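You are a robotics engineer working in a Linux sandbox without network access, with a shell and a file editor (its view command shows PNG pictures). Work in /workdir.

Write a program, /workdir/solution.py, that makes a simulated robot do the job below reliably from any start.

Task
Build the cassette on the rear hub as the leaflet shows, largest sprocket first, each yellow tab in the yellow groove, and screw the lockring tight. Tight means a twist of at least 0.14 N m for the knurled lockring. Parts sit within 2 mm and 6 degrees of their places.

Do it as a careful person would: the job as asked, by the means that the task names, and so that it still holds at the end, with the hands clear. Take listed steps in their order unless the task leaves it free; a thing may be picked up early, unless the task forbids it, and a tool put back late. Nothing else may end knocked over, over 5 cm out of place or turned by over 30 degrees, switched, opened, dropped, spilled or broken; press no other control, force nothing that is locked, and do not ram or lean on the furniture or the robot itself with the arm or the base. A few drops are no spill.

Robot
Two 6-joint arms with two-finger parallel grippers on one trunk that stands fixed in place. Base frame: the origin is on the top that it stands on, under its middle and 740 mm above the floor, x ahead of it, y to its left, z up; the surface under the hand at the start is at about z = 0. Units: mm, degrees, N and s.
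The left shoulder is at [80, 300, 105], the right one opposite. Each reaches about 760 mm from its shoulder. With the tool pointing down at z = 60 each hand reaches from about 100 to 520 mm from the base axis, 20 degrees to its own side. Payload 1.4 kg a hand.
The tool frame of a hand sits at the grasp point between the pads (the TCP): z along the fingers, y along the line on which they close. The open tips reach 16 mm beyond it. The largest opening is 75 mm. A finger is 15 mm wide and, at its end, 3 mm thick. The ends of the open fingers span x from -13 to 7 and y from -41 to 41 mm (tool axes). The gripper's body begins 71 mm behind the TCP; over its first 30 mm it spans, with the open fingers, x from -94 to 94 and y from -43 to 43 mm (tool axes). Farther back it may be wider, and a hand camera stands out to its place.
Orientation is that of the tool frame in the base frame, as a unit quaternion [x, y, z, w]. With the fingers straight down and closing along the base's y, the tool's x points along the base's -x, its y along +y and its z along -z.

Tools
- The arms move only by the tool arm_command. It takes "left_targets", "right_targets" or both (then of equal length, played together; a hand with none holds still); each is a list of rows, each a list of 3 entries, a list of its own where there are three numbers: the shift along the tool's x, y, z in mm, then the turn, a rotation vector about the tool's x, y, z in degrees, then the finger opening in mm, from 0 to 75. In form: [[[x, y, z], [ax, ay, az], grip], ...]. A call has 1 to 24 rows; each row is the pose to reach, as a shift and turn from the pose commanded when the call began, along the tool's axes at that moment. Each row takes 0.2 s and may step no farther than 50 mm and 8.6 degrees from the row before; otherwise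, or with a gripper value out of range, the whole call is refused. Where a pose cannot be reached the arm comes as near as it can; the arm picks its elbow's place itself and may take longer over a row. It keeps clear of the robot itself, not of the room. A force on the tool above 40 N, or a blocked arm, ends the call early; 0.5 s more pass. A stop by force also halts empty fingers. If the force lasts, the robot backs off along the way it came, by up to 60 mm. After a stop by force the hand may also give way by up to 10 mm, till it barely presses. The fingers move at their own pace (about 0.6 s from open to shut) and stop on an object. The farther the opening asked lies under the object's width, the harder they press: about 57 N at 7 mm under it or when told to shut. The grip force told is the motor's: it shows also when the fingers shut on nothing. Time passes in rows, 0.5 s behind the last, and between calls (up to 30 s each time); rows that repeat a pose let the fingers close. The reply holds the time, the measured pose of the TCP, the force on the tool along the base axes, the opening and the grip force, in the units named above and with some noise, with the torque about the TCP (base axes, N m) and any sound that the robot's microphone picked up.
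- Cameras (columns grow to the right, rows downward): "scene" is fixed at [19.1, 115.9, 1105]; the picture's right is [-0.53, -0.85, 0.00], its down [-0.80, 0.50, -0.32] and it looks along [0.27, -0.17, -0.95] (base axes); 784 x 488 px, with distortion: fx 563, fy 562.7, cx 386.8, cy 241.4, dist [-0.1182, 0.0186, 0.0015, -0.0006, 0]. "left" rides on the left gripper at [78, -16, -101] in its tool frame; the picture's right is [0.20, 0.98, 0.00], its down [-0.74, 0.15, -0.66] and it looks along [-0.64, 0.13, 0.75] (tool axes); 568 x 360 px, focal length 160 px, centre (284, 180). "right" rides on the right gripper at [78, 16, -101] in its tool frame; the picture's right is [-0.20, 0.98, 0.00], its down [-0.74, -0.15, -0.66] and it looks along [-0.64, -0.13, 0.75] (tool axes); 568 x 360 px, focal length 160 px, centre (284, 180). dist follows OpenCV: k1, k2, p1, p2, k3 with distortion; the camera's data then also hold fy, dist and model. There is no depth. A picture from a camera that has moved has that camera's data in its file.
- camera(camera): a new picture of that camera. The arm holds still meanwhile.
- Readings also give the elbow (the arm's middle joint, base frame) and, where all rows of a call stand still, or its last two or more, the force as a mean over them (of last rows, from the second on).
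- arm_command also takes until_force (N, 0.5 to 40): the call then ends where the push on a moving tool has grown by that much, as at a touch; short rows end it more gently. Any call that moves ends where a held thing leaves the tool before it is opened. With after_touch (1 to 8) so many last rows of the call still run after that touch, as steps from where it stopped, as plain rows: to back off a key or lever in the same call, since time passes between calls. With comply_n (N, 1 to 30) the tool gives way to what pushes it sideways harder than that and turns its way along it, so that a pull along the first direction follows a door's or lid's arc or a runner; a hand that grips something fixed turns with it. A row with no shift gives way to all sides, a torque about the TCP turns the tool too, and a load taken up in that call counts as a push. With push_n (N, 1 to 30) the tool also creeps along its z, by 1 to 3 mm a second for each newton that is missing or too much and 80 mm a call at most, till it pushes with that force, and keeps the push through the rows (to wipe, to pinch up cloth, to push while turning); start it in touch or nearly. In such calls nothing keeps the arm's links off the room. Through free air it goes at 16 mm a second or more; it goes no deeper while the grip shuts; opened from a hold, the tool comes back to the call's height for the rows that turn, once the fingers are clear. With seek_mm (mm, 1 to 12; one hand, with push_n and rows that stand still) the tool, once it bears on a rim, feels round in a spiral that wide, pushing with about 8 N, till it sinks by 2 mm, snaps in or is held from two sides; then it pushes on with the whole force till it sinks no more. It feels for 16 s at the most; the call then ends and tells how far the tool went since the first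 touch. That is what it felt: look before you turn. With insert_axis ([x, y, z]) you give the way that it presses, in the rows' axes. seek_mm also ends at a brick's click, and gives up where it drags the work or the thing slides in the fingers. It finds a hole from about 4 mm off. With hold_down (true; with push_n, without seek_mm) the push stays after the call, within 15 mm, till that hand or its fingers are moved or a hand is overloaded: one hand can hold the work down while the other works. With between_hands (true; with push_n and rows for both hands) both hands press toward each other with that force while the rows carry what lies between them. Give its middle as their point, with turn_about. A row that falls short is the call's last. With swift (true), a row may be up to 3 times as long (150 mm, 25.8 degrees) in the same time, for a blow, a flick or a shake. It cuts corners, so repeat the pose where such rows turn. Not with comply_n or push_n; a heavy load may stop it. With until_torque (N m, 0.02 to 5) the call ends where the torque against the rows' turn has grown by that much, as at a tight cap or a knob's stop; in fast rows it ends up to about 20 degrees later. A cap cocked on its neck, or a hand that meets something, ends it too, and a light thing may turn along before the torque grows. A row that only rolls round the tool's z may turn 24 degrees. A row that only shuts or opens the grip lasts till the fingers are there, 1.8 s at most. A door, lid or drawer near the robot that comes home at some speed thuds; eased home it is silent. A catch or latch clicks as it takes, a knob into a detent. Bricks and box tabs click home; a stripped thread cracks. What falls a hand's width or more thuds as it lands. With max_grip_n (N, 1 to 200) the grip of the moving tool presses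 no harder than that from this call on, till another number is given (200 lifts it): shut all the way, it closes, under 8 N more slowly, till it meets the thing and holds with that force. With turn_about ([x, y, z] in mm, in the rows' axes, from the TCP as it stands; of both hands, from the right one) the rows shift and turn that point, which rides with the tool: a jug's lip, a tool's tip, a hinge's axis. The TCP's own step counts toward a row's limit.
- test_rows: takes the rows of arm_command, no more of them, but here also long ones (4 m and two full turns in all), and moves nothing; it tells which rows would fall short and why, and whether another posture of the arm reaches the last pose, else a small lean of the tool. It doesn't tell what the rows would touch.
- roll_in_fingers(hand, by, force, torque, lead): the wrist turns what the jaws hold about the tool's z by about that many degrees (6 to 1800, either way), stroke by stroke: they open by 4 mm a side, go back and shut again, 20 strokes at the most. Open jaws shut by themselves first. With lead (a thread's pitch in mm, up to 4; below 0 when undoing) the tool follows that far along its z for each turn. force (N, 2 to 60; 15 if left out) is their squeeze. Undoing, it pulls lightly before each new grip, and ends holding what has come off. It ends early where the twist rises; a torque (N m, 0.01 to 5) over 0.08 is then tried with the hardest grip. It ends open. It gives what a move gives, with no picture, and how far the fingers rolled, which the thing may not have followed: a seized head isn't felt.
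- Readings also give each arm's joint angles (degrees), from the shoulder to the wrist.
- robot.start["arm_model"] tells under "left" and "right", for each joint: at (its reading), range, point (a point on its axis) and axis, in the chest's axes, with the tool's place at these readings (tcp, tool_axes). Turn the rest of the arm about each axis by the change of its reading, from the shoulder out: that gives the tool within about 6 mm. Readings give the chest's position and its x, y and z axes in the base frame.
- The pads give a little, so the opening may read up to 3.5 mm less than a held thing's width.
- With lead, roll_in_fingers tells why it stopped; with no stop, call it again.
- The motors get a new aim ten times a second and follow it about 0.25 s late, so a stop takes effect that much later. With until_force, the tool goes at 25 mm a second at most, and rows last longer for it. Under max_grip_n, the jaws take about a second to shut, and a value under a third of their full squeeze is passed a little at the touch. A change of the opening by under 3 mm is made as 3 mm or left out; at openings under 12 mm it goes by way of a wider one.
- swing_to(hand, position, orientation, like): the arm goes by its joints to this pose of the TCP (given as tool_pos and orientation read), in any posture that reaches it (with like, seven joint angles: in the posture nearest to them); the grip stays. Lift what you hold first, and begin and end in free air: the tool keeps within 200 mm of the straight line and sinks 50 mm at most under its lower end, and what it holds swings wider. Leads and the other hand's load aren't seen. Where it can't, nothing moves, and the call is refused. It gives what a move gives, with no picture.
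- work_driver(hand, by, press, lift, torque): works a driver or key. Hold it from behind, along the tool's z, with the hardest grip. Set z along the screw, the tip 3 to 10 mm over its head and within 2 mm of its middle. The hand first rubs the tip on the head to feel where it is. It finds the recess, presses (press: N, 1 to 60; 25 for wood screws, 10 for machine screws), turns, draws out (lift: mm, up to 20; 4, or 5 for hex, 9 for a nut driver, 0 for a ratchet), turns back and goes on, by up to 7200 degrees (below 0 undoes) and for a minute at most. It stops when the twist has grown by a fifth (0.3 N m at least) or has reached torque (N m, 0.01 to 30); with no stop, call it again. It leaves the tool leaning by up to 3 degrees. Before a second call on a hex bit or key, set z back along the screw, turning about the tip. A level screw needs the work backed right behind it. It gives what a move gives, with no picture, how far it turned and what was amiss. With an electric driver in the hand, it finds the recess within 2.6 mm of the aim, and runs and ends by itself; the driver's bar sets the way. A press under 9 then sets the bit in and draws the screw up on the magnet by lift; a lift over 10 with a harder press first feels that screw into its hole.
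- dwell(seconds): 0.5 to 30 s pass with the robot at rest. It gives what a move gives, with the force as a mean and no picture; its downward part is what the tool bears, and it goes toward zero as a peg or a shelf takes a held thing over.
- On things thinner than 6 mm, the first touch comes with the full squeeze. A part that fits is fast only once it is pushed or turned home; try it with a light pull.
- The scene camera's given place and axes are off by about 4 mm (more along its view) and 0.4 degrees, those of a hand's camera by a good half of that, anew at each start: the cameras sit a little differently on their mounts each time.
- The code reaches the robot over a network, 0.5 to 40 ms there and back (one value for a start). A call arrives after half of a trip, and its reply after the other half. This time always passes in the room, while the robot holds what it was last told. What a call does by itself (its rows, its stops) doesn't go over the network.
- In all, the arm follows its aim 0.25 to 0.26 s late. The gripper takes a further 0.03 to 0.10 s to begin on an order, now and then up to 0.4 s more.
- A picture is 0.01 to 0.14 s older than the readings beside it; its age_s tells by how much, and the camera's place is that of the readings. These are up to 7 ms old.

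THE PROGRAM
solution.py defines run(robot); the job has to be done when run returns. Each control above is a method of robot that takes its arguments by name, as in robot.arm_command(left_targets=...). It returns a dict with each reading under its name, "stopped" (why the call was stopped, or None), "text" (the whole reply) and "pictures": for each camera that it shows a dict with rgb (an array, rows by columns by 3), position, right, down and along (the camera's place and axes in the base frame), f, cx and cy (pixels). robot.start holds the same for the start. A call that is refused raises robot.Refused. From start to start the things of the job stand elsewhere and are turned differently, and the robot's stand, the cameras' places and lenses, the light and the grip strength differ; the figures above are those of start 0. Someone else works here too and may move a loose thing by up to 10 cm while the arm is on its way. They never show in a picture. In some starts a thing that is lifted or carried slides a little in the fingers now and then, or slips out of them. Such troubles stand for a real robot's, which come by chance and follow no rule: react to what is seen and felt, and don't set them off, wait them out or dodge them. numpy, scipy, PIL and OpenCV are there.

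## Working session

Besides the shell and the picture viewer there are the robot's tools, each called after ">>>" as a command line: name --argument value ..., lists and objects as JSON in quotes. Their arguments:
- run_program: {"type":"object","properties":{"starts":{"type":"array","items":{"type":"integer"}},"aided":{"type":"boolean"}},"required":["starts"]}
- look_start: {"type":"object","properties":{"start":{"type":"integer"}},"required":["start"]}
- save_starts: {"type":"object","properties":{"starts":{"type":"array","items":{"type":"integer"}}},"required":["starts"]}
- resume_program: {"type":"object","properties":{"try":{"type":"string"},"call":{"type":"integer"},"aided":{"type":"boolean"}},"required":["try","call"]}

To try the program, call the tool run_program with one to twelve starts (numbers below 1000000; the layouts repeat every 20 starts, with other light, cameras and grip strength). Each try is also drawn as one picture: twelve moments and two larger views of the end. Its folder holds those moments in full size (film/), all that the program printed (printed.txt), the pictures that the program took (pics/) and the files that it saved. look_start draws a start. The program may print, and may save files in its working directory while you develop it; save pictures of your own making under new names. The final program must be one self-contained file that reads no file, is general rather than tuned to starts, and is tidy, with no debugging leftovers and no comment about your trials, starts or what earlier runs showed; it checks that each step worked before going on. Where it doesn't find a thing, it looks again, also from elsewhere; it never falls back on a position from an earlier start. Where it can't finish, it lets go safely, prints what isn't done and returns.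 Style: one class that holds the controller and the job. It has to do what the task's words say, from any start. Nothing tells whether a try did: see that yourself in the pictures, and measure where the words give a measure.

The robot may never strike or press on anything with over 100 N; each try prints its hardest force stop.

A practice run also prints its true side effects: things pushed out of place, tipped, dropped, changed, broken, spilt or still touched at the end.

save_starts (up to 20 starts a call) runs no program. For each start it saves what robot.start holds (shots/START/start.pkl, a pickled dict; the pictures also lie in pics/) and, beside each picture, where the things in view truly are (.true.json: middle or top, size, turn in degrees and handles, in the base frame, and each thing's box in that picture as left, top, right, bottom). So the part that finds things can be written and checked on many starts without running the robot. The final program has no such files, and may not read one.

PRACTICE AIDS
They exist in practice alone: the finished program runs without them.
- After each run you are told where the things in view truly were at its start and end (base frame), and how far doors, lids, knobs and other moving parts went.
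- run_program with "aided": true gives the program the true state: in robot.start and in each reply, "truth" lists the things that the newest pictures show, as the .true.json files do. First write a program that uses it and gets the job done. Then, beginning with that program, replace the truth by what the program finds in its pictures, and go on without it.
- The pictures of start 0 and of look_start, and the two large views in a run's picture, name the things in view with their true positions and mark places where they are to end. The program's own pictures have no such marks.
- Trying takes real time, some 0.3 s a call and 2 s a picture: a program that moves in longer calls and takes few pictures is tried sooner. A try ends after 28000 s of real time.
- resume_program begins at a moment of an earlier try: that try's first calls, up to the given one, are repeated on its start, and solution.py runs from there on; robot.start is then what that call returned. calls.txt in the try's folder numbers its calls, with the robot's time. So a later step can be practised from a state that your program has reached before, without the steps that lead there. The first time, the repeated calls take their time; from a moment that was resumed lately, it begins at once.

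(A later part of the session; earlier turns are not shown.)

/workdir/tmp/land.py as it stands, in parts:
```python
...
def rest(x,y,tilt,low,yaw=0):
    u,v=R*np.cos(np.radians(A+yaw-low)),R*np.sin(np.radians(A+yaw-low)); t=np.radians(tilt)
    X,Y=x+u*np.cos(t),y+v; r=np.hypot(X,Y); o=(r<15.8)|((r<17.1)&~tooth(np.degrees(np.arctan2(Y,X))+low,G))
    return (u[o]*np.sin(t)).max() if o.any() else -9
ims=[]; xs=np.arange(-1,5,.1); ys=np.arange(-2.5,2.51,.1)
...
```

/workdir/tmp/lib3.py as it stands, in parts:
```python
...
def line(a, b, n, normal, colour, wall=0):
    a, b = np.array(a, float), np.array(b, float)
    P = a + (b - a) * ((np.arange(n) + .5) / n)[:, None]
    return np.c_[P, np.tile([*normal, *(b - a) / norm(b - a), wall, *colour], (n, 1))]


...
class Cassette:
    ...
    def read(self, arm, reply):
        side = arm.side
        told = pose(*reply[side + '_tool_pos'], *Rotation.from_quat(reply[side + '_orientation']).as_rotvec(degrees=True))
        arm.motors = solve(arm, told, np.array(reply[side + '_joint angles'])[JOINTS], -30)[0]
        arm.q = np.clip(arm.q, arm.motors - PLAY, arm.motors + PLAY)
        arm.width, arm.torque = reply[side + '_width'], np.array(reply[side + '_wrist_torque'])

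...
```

View /workdir/tmp/a.png

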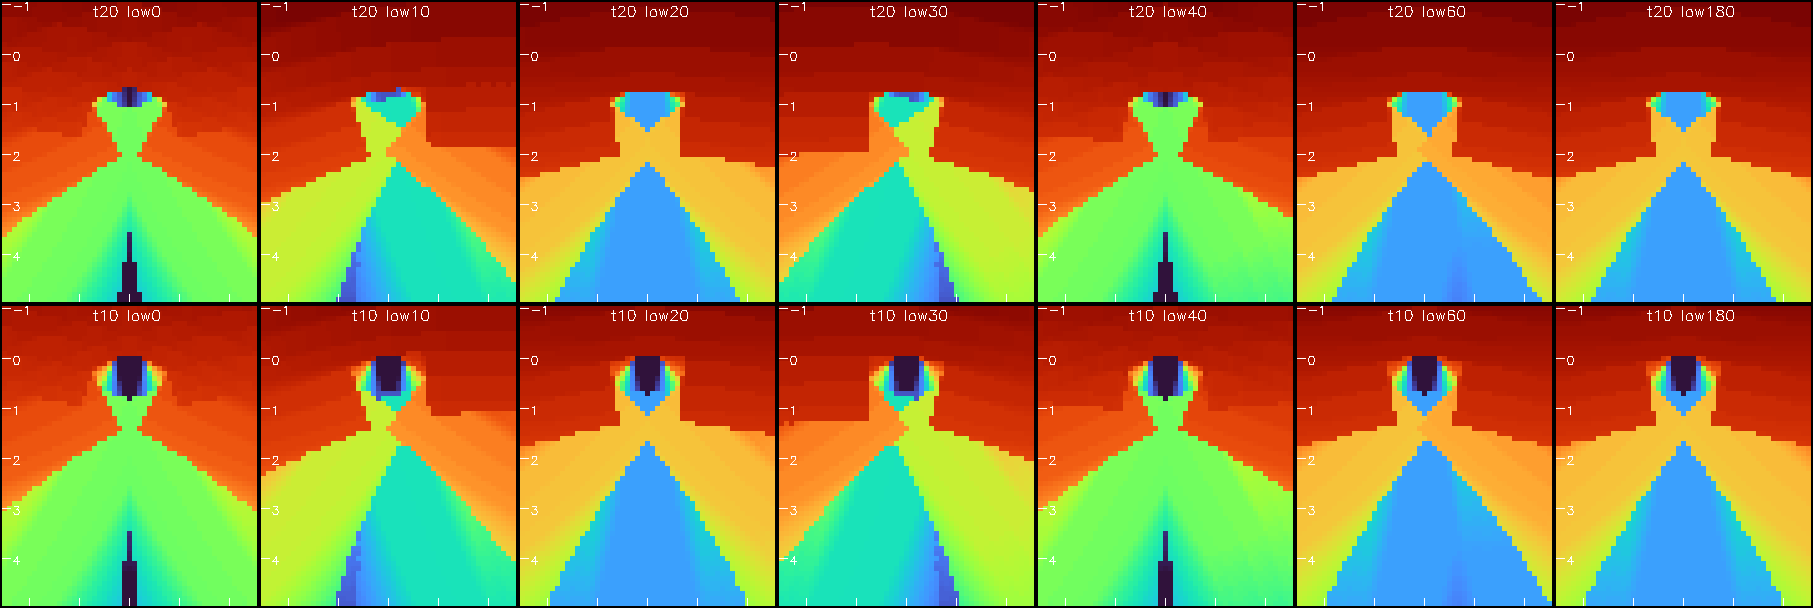

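```bash
cd /workdir; python - <<'E'
s=open('tmp/land.py').read()
s=s[:s.index('ims=[]')]+'''ims=[]; xs=np.arange(-.5,6,.1); ys=np.arange(-4.5,4.51,.1)
for tilt,low,yaw in ((20,20,0),(20,20,1.5),(20,20,-1.5),(20,20,3),(20,62,0),(20,14,0),(20,26,0),(14,20,0)):
    Z=np.array([[rest(x,y,tilt,low,yaw) for y in ys] for x in xs])/np.sin(np.radians(tilt))/17
    im=cv2.applyColorMap(((Z.clip(-.3,1.1)+.3)/1.4*255).astype(np.uint8),cv2.COLORMAP_TURBO); im=cv2.resize(im,None,fx=5,fy=5,interpolation=0)
    for k in range(5,65,10): cv2.line(im,(0,k*5+2),(8,k*5+2),(255,255,255)); cv2.putText(im,str(k//10),(10,k*5+8),0,.4,(255,255,255))
    for k in range(5,90,10): cv2.line(im,(k*5+2,315),(k*5+2,325),(255,255,255))
    cv2.putText(im,'t%d low%d yaw%g'%(tilt,low,yaw),(90,14),0,.5,(255,255,255)); ims.append(cv2.copyMakeBorder(im,2,2,2,2,0))
cv2.imwrite('tmp/a.png',np.vstack([np.hstack(ims[:4]),np.hstack(ims[4:])]))
'''
open('tmp/land.py','w').write(s)
E
python tmp/land.py
```

```text
(no output)
```

View /workdir/tmp/a.png

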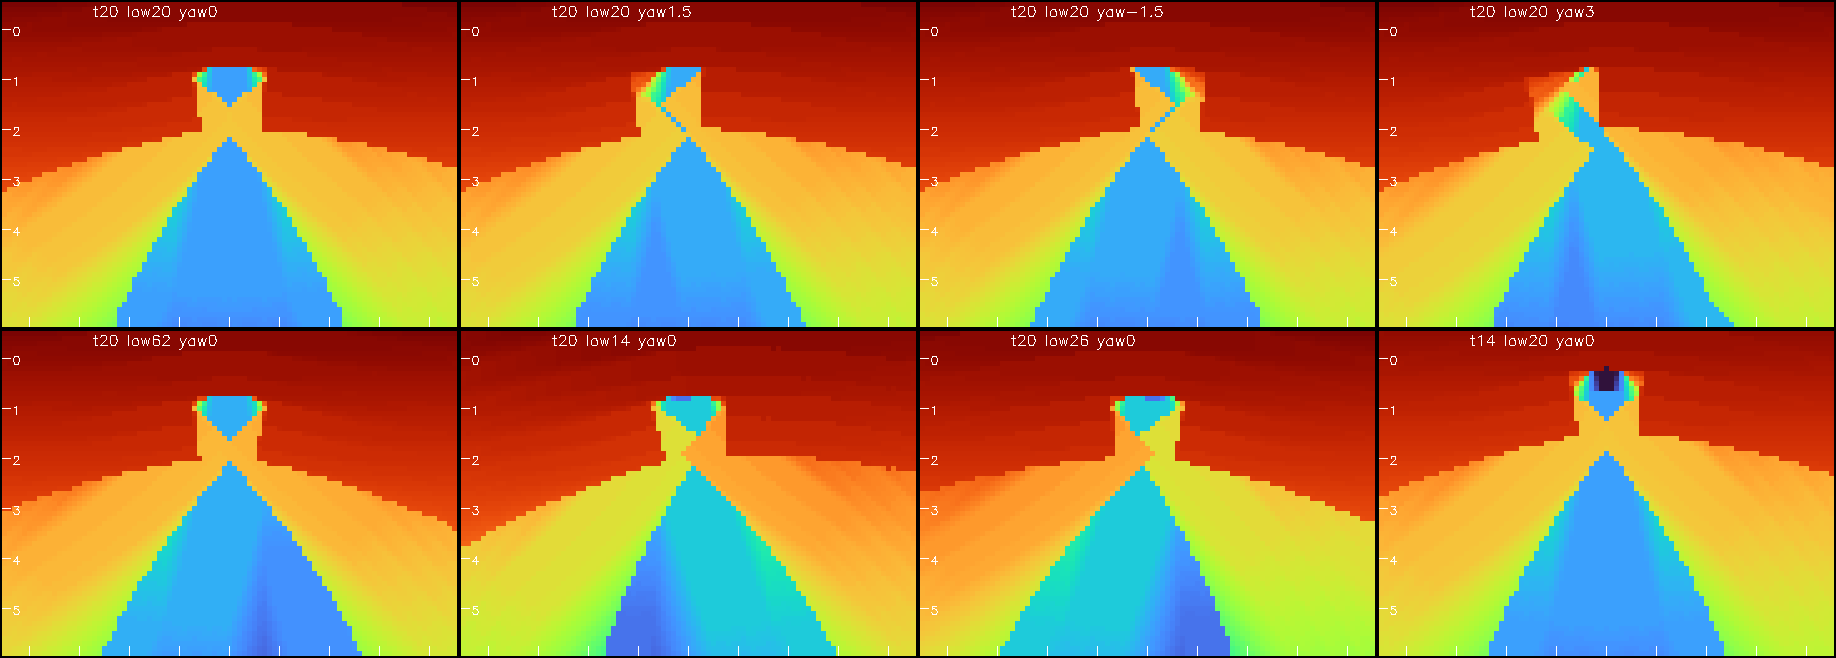

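```bash
cd /workdir && wc -l src/*.py && cat src/vis.py
```

```text
  178 src/arm.py
   20 src/dbg.py
   79 src/dev.py
   13 src/hook.py
  530 src/job.py
  298 src/vis.py
   27 src/x1.py
   23 src/x10.py
   18 src/x11.py
   16 src/x2.py
   18 src/x3.py
   29 src/x4.py
   18 src/x5.py
   22 src/x6.py
   25 src/x7.py
   20 src/x8.py
   23 src/x9.py
   63 src/xlib.py
    8 src/y1.py
    5 src/y2.py
   19 src/y3.py
   17 src/y4.py
   19 src/y5.py
   16 src/y6.py
   31 src/y7.py
   15 src/y8.py
 1550 total
from itertools import product

import cv2
import numpy as np
from numpy.linalg import inv, norm
from scipy.spatial.transform import Rotation


class Bag:
    def __init__(self, **fields):
        vars(self).update(fields)


# Poses are 4 x 4 matrices, in mm and degrees.


def rvec(M):
    return np.degrees(Rotation.from_matrix(M[:3, :3]).as_rotvec())


def pose(x=0, y=0, z=0, ax=0, ay=0, az=0):
    M = np.eye(4)
    M[:3, :3], M[:3, 3] = cv2.Rodrigues(np.radians(np.array([ax, ay, az], float)))[0], (x, y, z)
    return M


def six(M):
    return np.r_[M[:3, 3], rvec(M)]


def apply(M, P):
    return np.asarray(P) @ M[:3, :3].T + M[:3, 3]


def gap(goal, M):
    """From M to the goal: shift and turn along the base's axes."""
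    return np.r_[goal[:3, 3] - M[:3, 3], rvec(goal @ inv(M))]


def nudged(M, step):
    return pose(*M[:3, 3] + step[:3], *step[3:]) @ pose(0, 0, 0, *rvec(M))


def bearing(v):
    return np.degrees(np.arctan2(v[1], v[0]))


def yaw_of(M):
    return bearing([M[0, 0] + M[1, 1], M[1, 0] - M[0, 1]])


def tilt_of(M):
    return np.degrees(np.arccos(np.clip(M[2, 2], -1, 1)))


def wrap(a, period=360):
    return (a + period / 2) % period - period / 2


def spread(*sigmas):
    return np.diag(np.square(np.array(sigmas, float)))


# Edge models. A row holds a point, its outward normal, its tangent, the height of the wall under it,
# weights on log RGB that give more inside the edge than outside, and a weight on mere brightness steps.
# A part's origin is the middle of its top face, with x towards its yellow tab.

METAL, YELLOW, RED, BLUE = (-1, 0, 1, .5), (.5, .5, -1, 0), (1, -1, 0, 0), (-1, 0, 1, 0)
DARK, LIGHT = (-.33, -.33, -.33, 0), (.33, .33, .33, 0)


def arc(r, angles, colour=DARK, x=0, z=0, out=1, wall=0):
    a = np.radians(angles)
    N = np.c_[np.cos(a), np.sin(a), 0 * a]
    return np.c_[N * r + [x, 0, z], out * N, np.cross([0, 0, 1], N), np.tile([wall, *colour], (len(a), 1))]


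def circle(r, n, colour=DARK, **more):
    return arc(r, np.arange(n) * 360 / n, colour, **more)


def line(a, b, n, normal, colour, wall=0):
    a, b = np.array(a, float), np.array(b, float)
    P = a + (b - a) * ((np.arange(n) + .5) / n)[:, None]
    return np.c_[P, np.tile([*normal, *(b - a) / norm(b - a), wall, *colour], (n, 1))]


def moved(M, model):
    R = M[:3, :3].T
    return np.c_[apply(M, model[:, :3]), model[:, 3:6] @ R, model[:, 6:9] @ R, model[:, 9:]]


def sprocket(teeth, thick):
    pitch = 6.4 / np.sin(np.pi / teeth)
    notch = arc(4, [115, 148, 180, 212, 245], METAL, x=pitch, out=-1, wall=thick)
    rows = [moved(pose(az=90 + k * 360 / teeth), notch) for k in range(teeth)]
    rows += [moved(pose(az=90 + 180 / teeth), circle(pitch + 2.3, teeth, METAL, wall=1.8)),
             circle(17, 36, METAL, out=-1, wall=thick)[2:-1]]
    if teeth >= 20:
        hole = circle(5.2, 10, METAL, x=pitch - 13.3, out=-1, wall=thick)
        rows += [moved(pose(az=a), hole) for a in range(30, 360, 60)]
    rows += [moved(pose(az=9 * s), line((17, 0, 0), (min(26, pitch - 5), 0, 0), 5, (0, s, 0), YELLOW)) for s in (-1, 1)]
    return Bag(name=f'{teeth}-tooth sprocket', kind='sprocket', radius=pitch + 2, thick=thick, rest=16 + thick,
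               edges=np.vstack(rows), colour=METAL, probes=[(pitch - 5.5, pitch + 4.5), (19.5, 12)])


def spacer():
    edges = np.vstack([circle(20.25, 60, RED, wall=2.5), circle(17.7, 60, RED, out=-1, wall=2.5)])
    return Bag(name='spacer', kind='spacer', radius=20.25, thick=2.5, rest=18.5, edges=edges, colour=RED,
               probes=[(19, 24), (19, 14)])


def lockring():
    edges = np.vstack([circle(19.2, 72, BLUE, wall=6.5), circle(8.6, 24, BLUE, out=-1, wall=6.5)])
    return Bag(name='lockring', kind='lockring', radius=19.2, thick=6.5, rest=20.7, edges=edges, colour=(-.4, 0, .4, 0),
               probes=[(15, 25), (15, 25), (14, 3)])


def hub():
    """The origin is the top of the splines, with x towards the yellow groove."""
    side = line((59.75, -56, -121.3), (59.75, 56, -121.3), 24, (1, 0, 0), BLUE, wall=8.7)
    rows = [moved(pose(az=a), side) for a in (90, 180, 270)] + [side[[0, 1, 2, -3, -2, -1]]]
    rows += [line((15.8, 3.9 * s, -35), (15.8, 3.9 * s, -1), 12, (0, s, 0), YELLOW) for s in (-1, 1)]
    rows += [line((r, -2.8, z), (r, 2.8, z), 8, (0, 0, s), YELLOW) for r, z, s in ((15, .3, 1), (15.8, -36.6, -1))]
    return Bag(name='hub', kind='hub', radius=85, thick=121.3, rest=140.8, edges=np.vstack(rows), colour=(-.4, .1, .3, 0),
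               probes=[(54, 88), (45, 88)])


def finger_corners(width, side):
    corners = [(6.2, 0, 15), (-5.6, 0, 14.3), (-36.4, 0, -28.4), (7.4, 2.2, 14.5), (8.9, 6.3, -14.5), (9.8, 21.6, -53.9)]
    return (np.array(corners) + [0, width / 2, 0]) * [1, side, 1]


def finger_edges(width):
    rows = []
    for s in (-1, 1):
        near, far, back, outer, knee, root = finger_corners(width, s)
        rows += [line(near, far, 4, (0, -s, 0), DARK), line(far, back, 16, (0, -s, 0), DARK), line(near, outer, 2, (1, 0, 1), DARK),
                 line(outer, knee, 10, (0, s, 0), DARK), line(knee, root, 14, (0, s, 0), DARK)]
    return np.vstack(rows)


# Pictures.


def make_view(picture):
    image = picture['rgb'].astype(np.float32)
    axes = np.array([picture['right'], picture['down'], picture['along']], float).T
    return Bag(image=image, log=np.log(cv2.GaussianBlur(image, (0, 0), .6) + 12), free=np.ones(image.shape[:2], np.float32),
               f=picture['f'], c=np.array([picture['cx'], picture['cy']]) - .5, pose=pose(*picture['position'], *rvec(axes)))


def project(view, P):
    return P[..., :2] / np.maximum(P[..., 2:], 1) * view.f + view.c


def sample(image, uv, how=cv2.INTER_LINEAR):
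    uv = uv.clip(-9999, 9999).astype(np.float32)
    return cv2.remap(image, uv[..., 0], uv[..., 1], how)


def patch(view, points, margin):
    """The part of the picture that these points (camera frame) span, widened or narrowed by a margin."""
    mask = np.zeros(view.free.shape, np.uint8)
    hull = cv2.convexHull(project(view, points).clip(-3000, 3000).round().astype(np.int32))
    cv2.fillConvexPoly(mask, hull, 1)
    return cv2.polylines(mask, [hull], True, int(margin > 0), 2 * abs(margin)) > 0


def outline(view, M, model):
    """The model's visible edge points, their pixels and their normals in the picture."""
    P = model[:, :3].copy()
    P[:, 2] -= model[:, 9] * (((inv(M)[:3, 3] - P) * model[:, 3:6]).sum(1) > 0)
    uv = project(view, apply(M, P))
    t = project(view, apply(M, P + .1 * model[:, 6:9])) - uv
    n = np.c_[t[:, 1], -t[:, 0]] / (norm(t, axis=1)[:, None] + 1e-12)
    n *= np.sign(((project(view, apply(M, P + .1 * model[:, 3:6])) - uv) * n).sum(1))[:, None]
    return P, uv, n


def contrast_of(step, model):
    """How much a step in log RGB across each edge looks like that edge."""
    return np.maximum((step * model[..., 10:13]).sum(-1), model[..., 13] * abs(step.mean(-1)) - (model[..., 13] == 0) - .03)


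def score(view, Ms, model, reach=1.3):
    """For each pose: the share of the unhidden edges that show their contrast."""
    P, _, n = outline(view, Ms[0], model)
    uv = project(view, P @ Ms[:, :3, :3].transpose(0, 2, 1) + Ms[:, None, :3, 3])
    inner, outer = uv - reach * n, uv + reach * n
    contrast = contrast_of(sample(view.log, inner) - sample(view.log, outer), model)
    free = sample(view.free, inner) * sample(view.free, outer) > .99
    return ((4 * contrast).clip(-1, 1) * free).sum(1) / np.maximum(free.sum(1), .35 * len(model))


def refine(view, M, model, guess, cov):
    """Pull the pose M (camera frame) onto the picture's edges; cov tells how far from the guess it may lie."""
    prior, swell = np.diag([0.] * 6 + [6]), 0
    prior[:6, :6] = inv(cov)
    for r in (3, 2, 1.5, 1.2, 1.2):
        P, uv, n = outline(view, M, model)
        s = np.arange(-r - 1, r + 1.01, .25)
        along = uv[:, None] + (s + swell)[None, :, None] * n[:, None]
        tone, colour = sample(view.log, along), sample(view.image, along, cv2.INTER_CUBIC)
        contrast = contrast_of(tone[:, :-8] - tone[:, 8:], model[:, None])
        slope, s = norm(colour[:, 2:-6] - colour[:, 6:-2], axis=2), s[4:-4]
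        merit = contrast.clip(0, .3) * (np.sqrt(slope) if r < 2.5 else 1) * np.exp(-.5 * (s / (1.5 * r)) ** 2)
        k = merit.argmax(1)
        away = abs(s - s[k][:, None])
        peak = np.maximum(merit - .6 * merit.max(1)[:, None], 0) * (away < 1.3) + 1e-9 * (away == 0)
        found = uv + (peak @ s / peak.sum(1) + swell)[:, None] * n
        trust = (contrast[np.arange(len(k)), k] / .2).clip(0, 1) ** 2 * (k > 0) * (k < len(s) - 1)
        trust *= sample(view.free, along).min(1) > .99
        for _ in range(3):
            C = apply(M, P)
            depth, nf = np.maximum(C[:, 2:], 1), n * view.f
            miss = ((project(view, C) - found) * n).sum(1) + swell
            grad = np.c_[nf, -(nf * C[:, :2] / depth).sum(1)] / depth @ M[:3, :3]
            J = np.c_[grad, np.radians(np.cross(P, grad)), np.ones(len(P))]
            w = 2 * trust / (1 + (3 * miss / r) ** 2)
            H = J.T @ (J * w[:, None]) + prior
            x = -np.linalg.solve(H, J.T @ (w * miss) + prior @ np.r_[six(inv(guess) @ M), swell])
            M, swell = M @ pose(*x[:6]), swell + x[6]
    step = six(inv(guess) @ M)
    return Bag(M=M, cov=inv(H)[:6, :6], step=step, surprise=step @ prior[:6, :6] @ step, swell=swell,
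               score=score(view, M[None], model)[0], rms=np.sqrt(w @ miss ** 2 / max(w.sum(), 1e-6)))


def search(view, guess, model, cov):
    """The best fit of the model near the guess (camera frame)."""
    pixels = np.sqrt(np.trace(cov[:3, :3]) + np.trace(cov[3:, 3:]) / 4) * view.f / norm(guess[:3, 3])
    if pixels < 1.2:
        return refine(view, guess, model, guess, cov)
    random, x, tries = np.random.default_rng(0), np.zeros((1, 6)), int(np.clip(40 * pixels ** 2, 200, 5000))
    for scale, n, reach in ((1.3, tries, 2.2), (.3, tries // 3, 1.6)):
        x = np.vstack([x, x[random.integers(len(x), size=n)] + scale * random.normal(size=(n, 6)) @ np.linalg.cholesky(cov).T])
        steps = np.tile(np.eye(4), (len(x), 1, 1))
        steps[:, :3, :3], steps[:, :3, 3] = Rotation.from_rotvec(x[:, 3:], degrees=True).as_matrix(), x[:, :3]
        x = x[np.argsort(-score(view, guess @ steps, model[::1 + len(model) // 130], reach))[:8]]
    return max((refine(view, guess @ pose(*step), model, guess, cov) for step in x[:3]), key=lambda fit: fit.score)


def tab_angle(view, M):
    """At which angle the sprocket at M (camera frame) shows its yellow tab, or None."""
    uv = project(view, apply(M, [circle(r, 180)[:, :3] for r in (18.3, 19.3)]))
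    yellow = sample(view.log, uv).mean(0) @ YELLOW[:3]
    free = sample(view.free, uv).min(0) > .99
    yellow = np.where(free, yellow - np.median(yellow[free]), np.nan) if free.any() else free * np.nan
    bump = np.nan_to_num(sum(np.roll(yellow, k) * (1 if abs(k) < 5 else -.6) for k in range(-10, 11)) / 9)
    return wrap(2 * bump.argmax()) if bump.max() > .2 else None


def candidates(view, thing, count, far):
    """Level poses, nearer than x = far, where the picture shows a round patch of the thing's size and colour."""
    cell, height = 1.5, min(thing.rest, 20)
    X, Y = np.meshgrid(np.arange(40, 640, cell), view.pose[1, 3] + np.arange(-400, 400, cell), indexing='ij')
    P = apply(inv(view.pose), np.dstack([X, Y, X * 0 + height]))
    uv = project(view, P)
    tint = sample(view.log, uv) @ np.float32(thing.colour[:3])
    free = (sample(view.free, uv) > .99) & (P[..., 2] > 20) & (norm(P, axis=2) < (600 if thing.kind == 'hub' else 330))
    total, known = np.zeros_like(tint), np.zeros_like(tint)
    for radii, way in product(thing.probes, circle(1, 20)[:, :2]):
        inner, outer = (tuple(-(r * way / cell).round().astype(int)) for r in radii)
        both = np.roll(free, inner, (0, 1)) & np.roll(free, outer, (0, 1))
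        total += (4 * (np.roll(tint, inner, (0, 1)) - np.roll(tint, outer, (0, 1)))).clip(-1, 1) * both
        known += both
    merit, poses = cv2.GaussianBlur(total / np.maximum(known, 15 * len(thing.probes)), (0, 0), .7) * (X < far), []
    while len(poses) < count and merit.max() > .3:
        k = np.unravel_index(merit.argmax(), merit.shape)
        merit[np.hypot(X - X[k], Y - Y[k]) < 25] = 0
        poses.append(pose(X[k], Y[k], thing.rest))
    return poses


def identify(view, thing, M, loose):
    """Fit the thing at a candidate's place; the score is low unless its outline and its yellow mark agree too."""
    guess = inv(view.pose) @ M
    ray = np.r_[inv(guess)[:3, 3], 0, 0, 0]
    if thing.kind == 'hub':
        plate = thing.edges[thing.edges[:, 10] < 0]
        guess = max((guess @ pose(x, y, az=a) for x, y, a in product(*[range(-12, 13, 6)] * 2, range(0, 90, 4))),
                    key=lambda T: score(view, T[None], plate, 3)[0])
        guess = search(view, guess @ pose(z=-121), moved(pose(z=121), plate), spread(4, 4, 6, 3, 3, 3)).M @ pose(z=121)
        fits = [search(view, guess @ pose(az=a), thing.edges, spread(3, 3, 3, 1, 1, 1)) for a in range(0, 360, 90)]
        for fit in fits:
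            fit.score = min(fit.score, score(view, fit.M[None], thing.edges[len(plate):])[0] + .1)
        return max(fits, key=lambda fit: fit.score)
    if thing.kind == 'sprocket':
        guess = guess @ pose(az=tab_angle(view, guess) or 0)
        ray = np.r_[inv(guess)[:3, 3], 0, 0, 0]
    fit = search(view, guess, thing.edges, spread(2, 2, loose, loose, loose, 2.5) + 1e-4 * np.outer(ray, ray))
    fit.score = min(fit.score, score(view, fit.M[None], thing.edges[:len(thing.edges) // 2], 1)[0])
    if thing.kind == 'sprocket':
        angle = tab_angle(view, fit.M)
        fit.score *= angle is not None and abs(angle) < 6
    else:
        fit.score -= .12
    return fit
```

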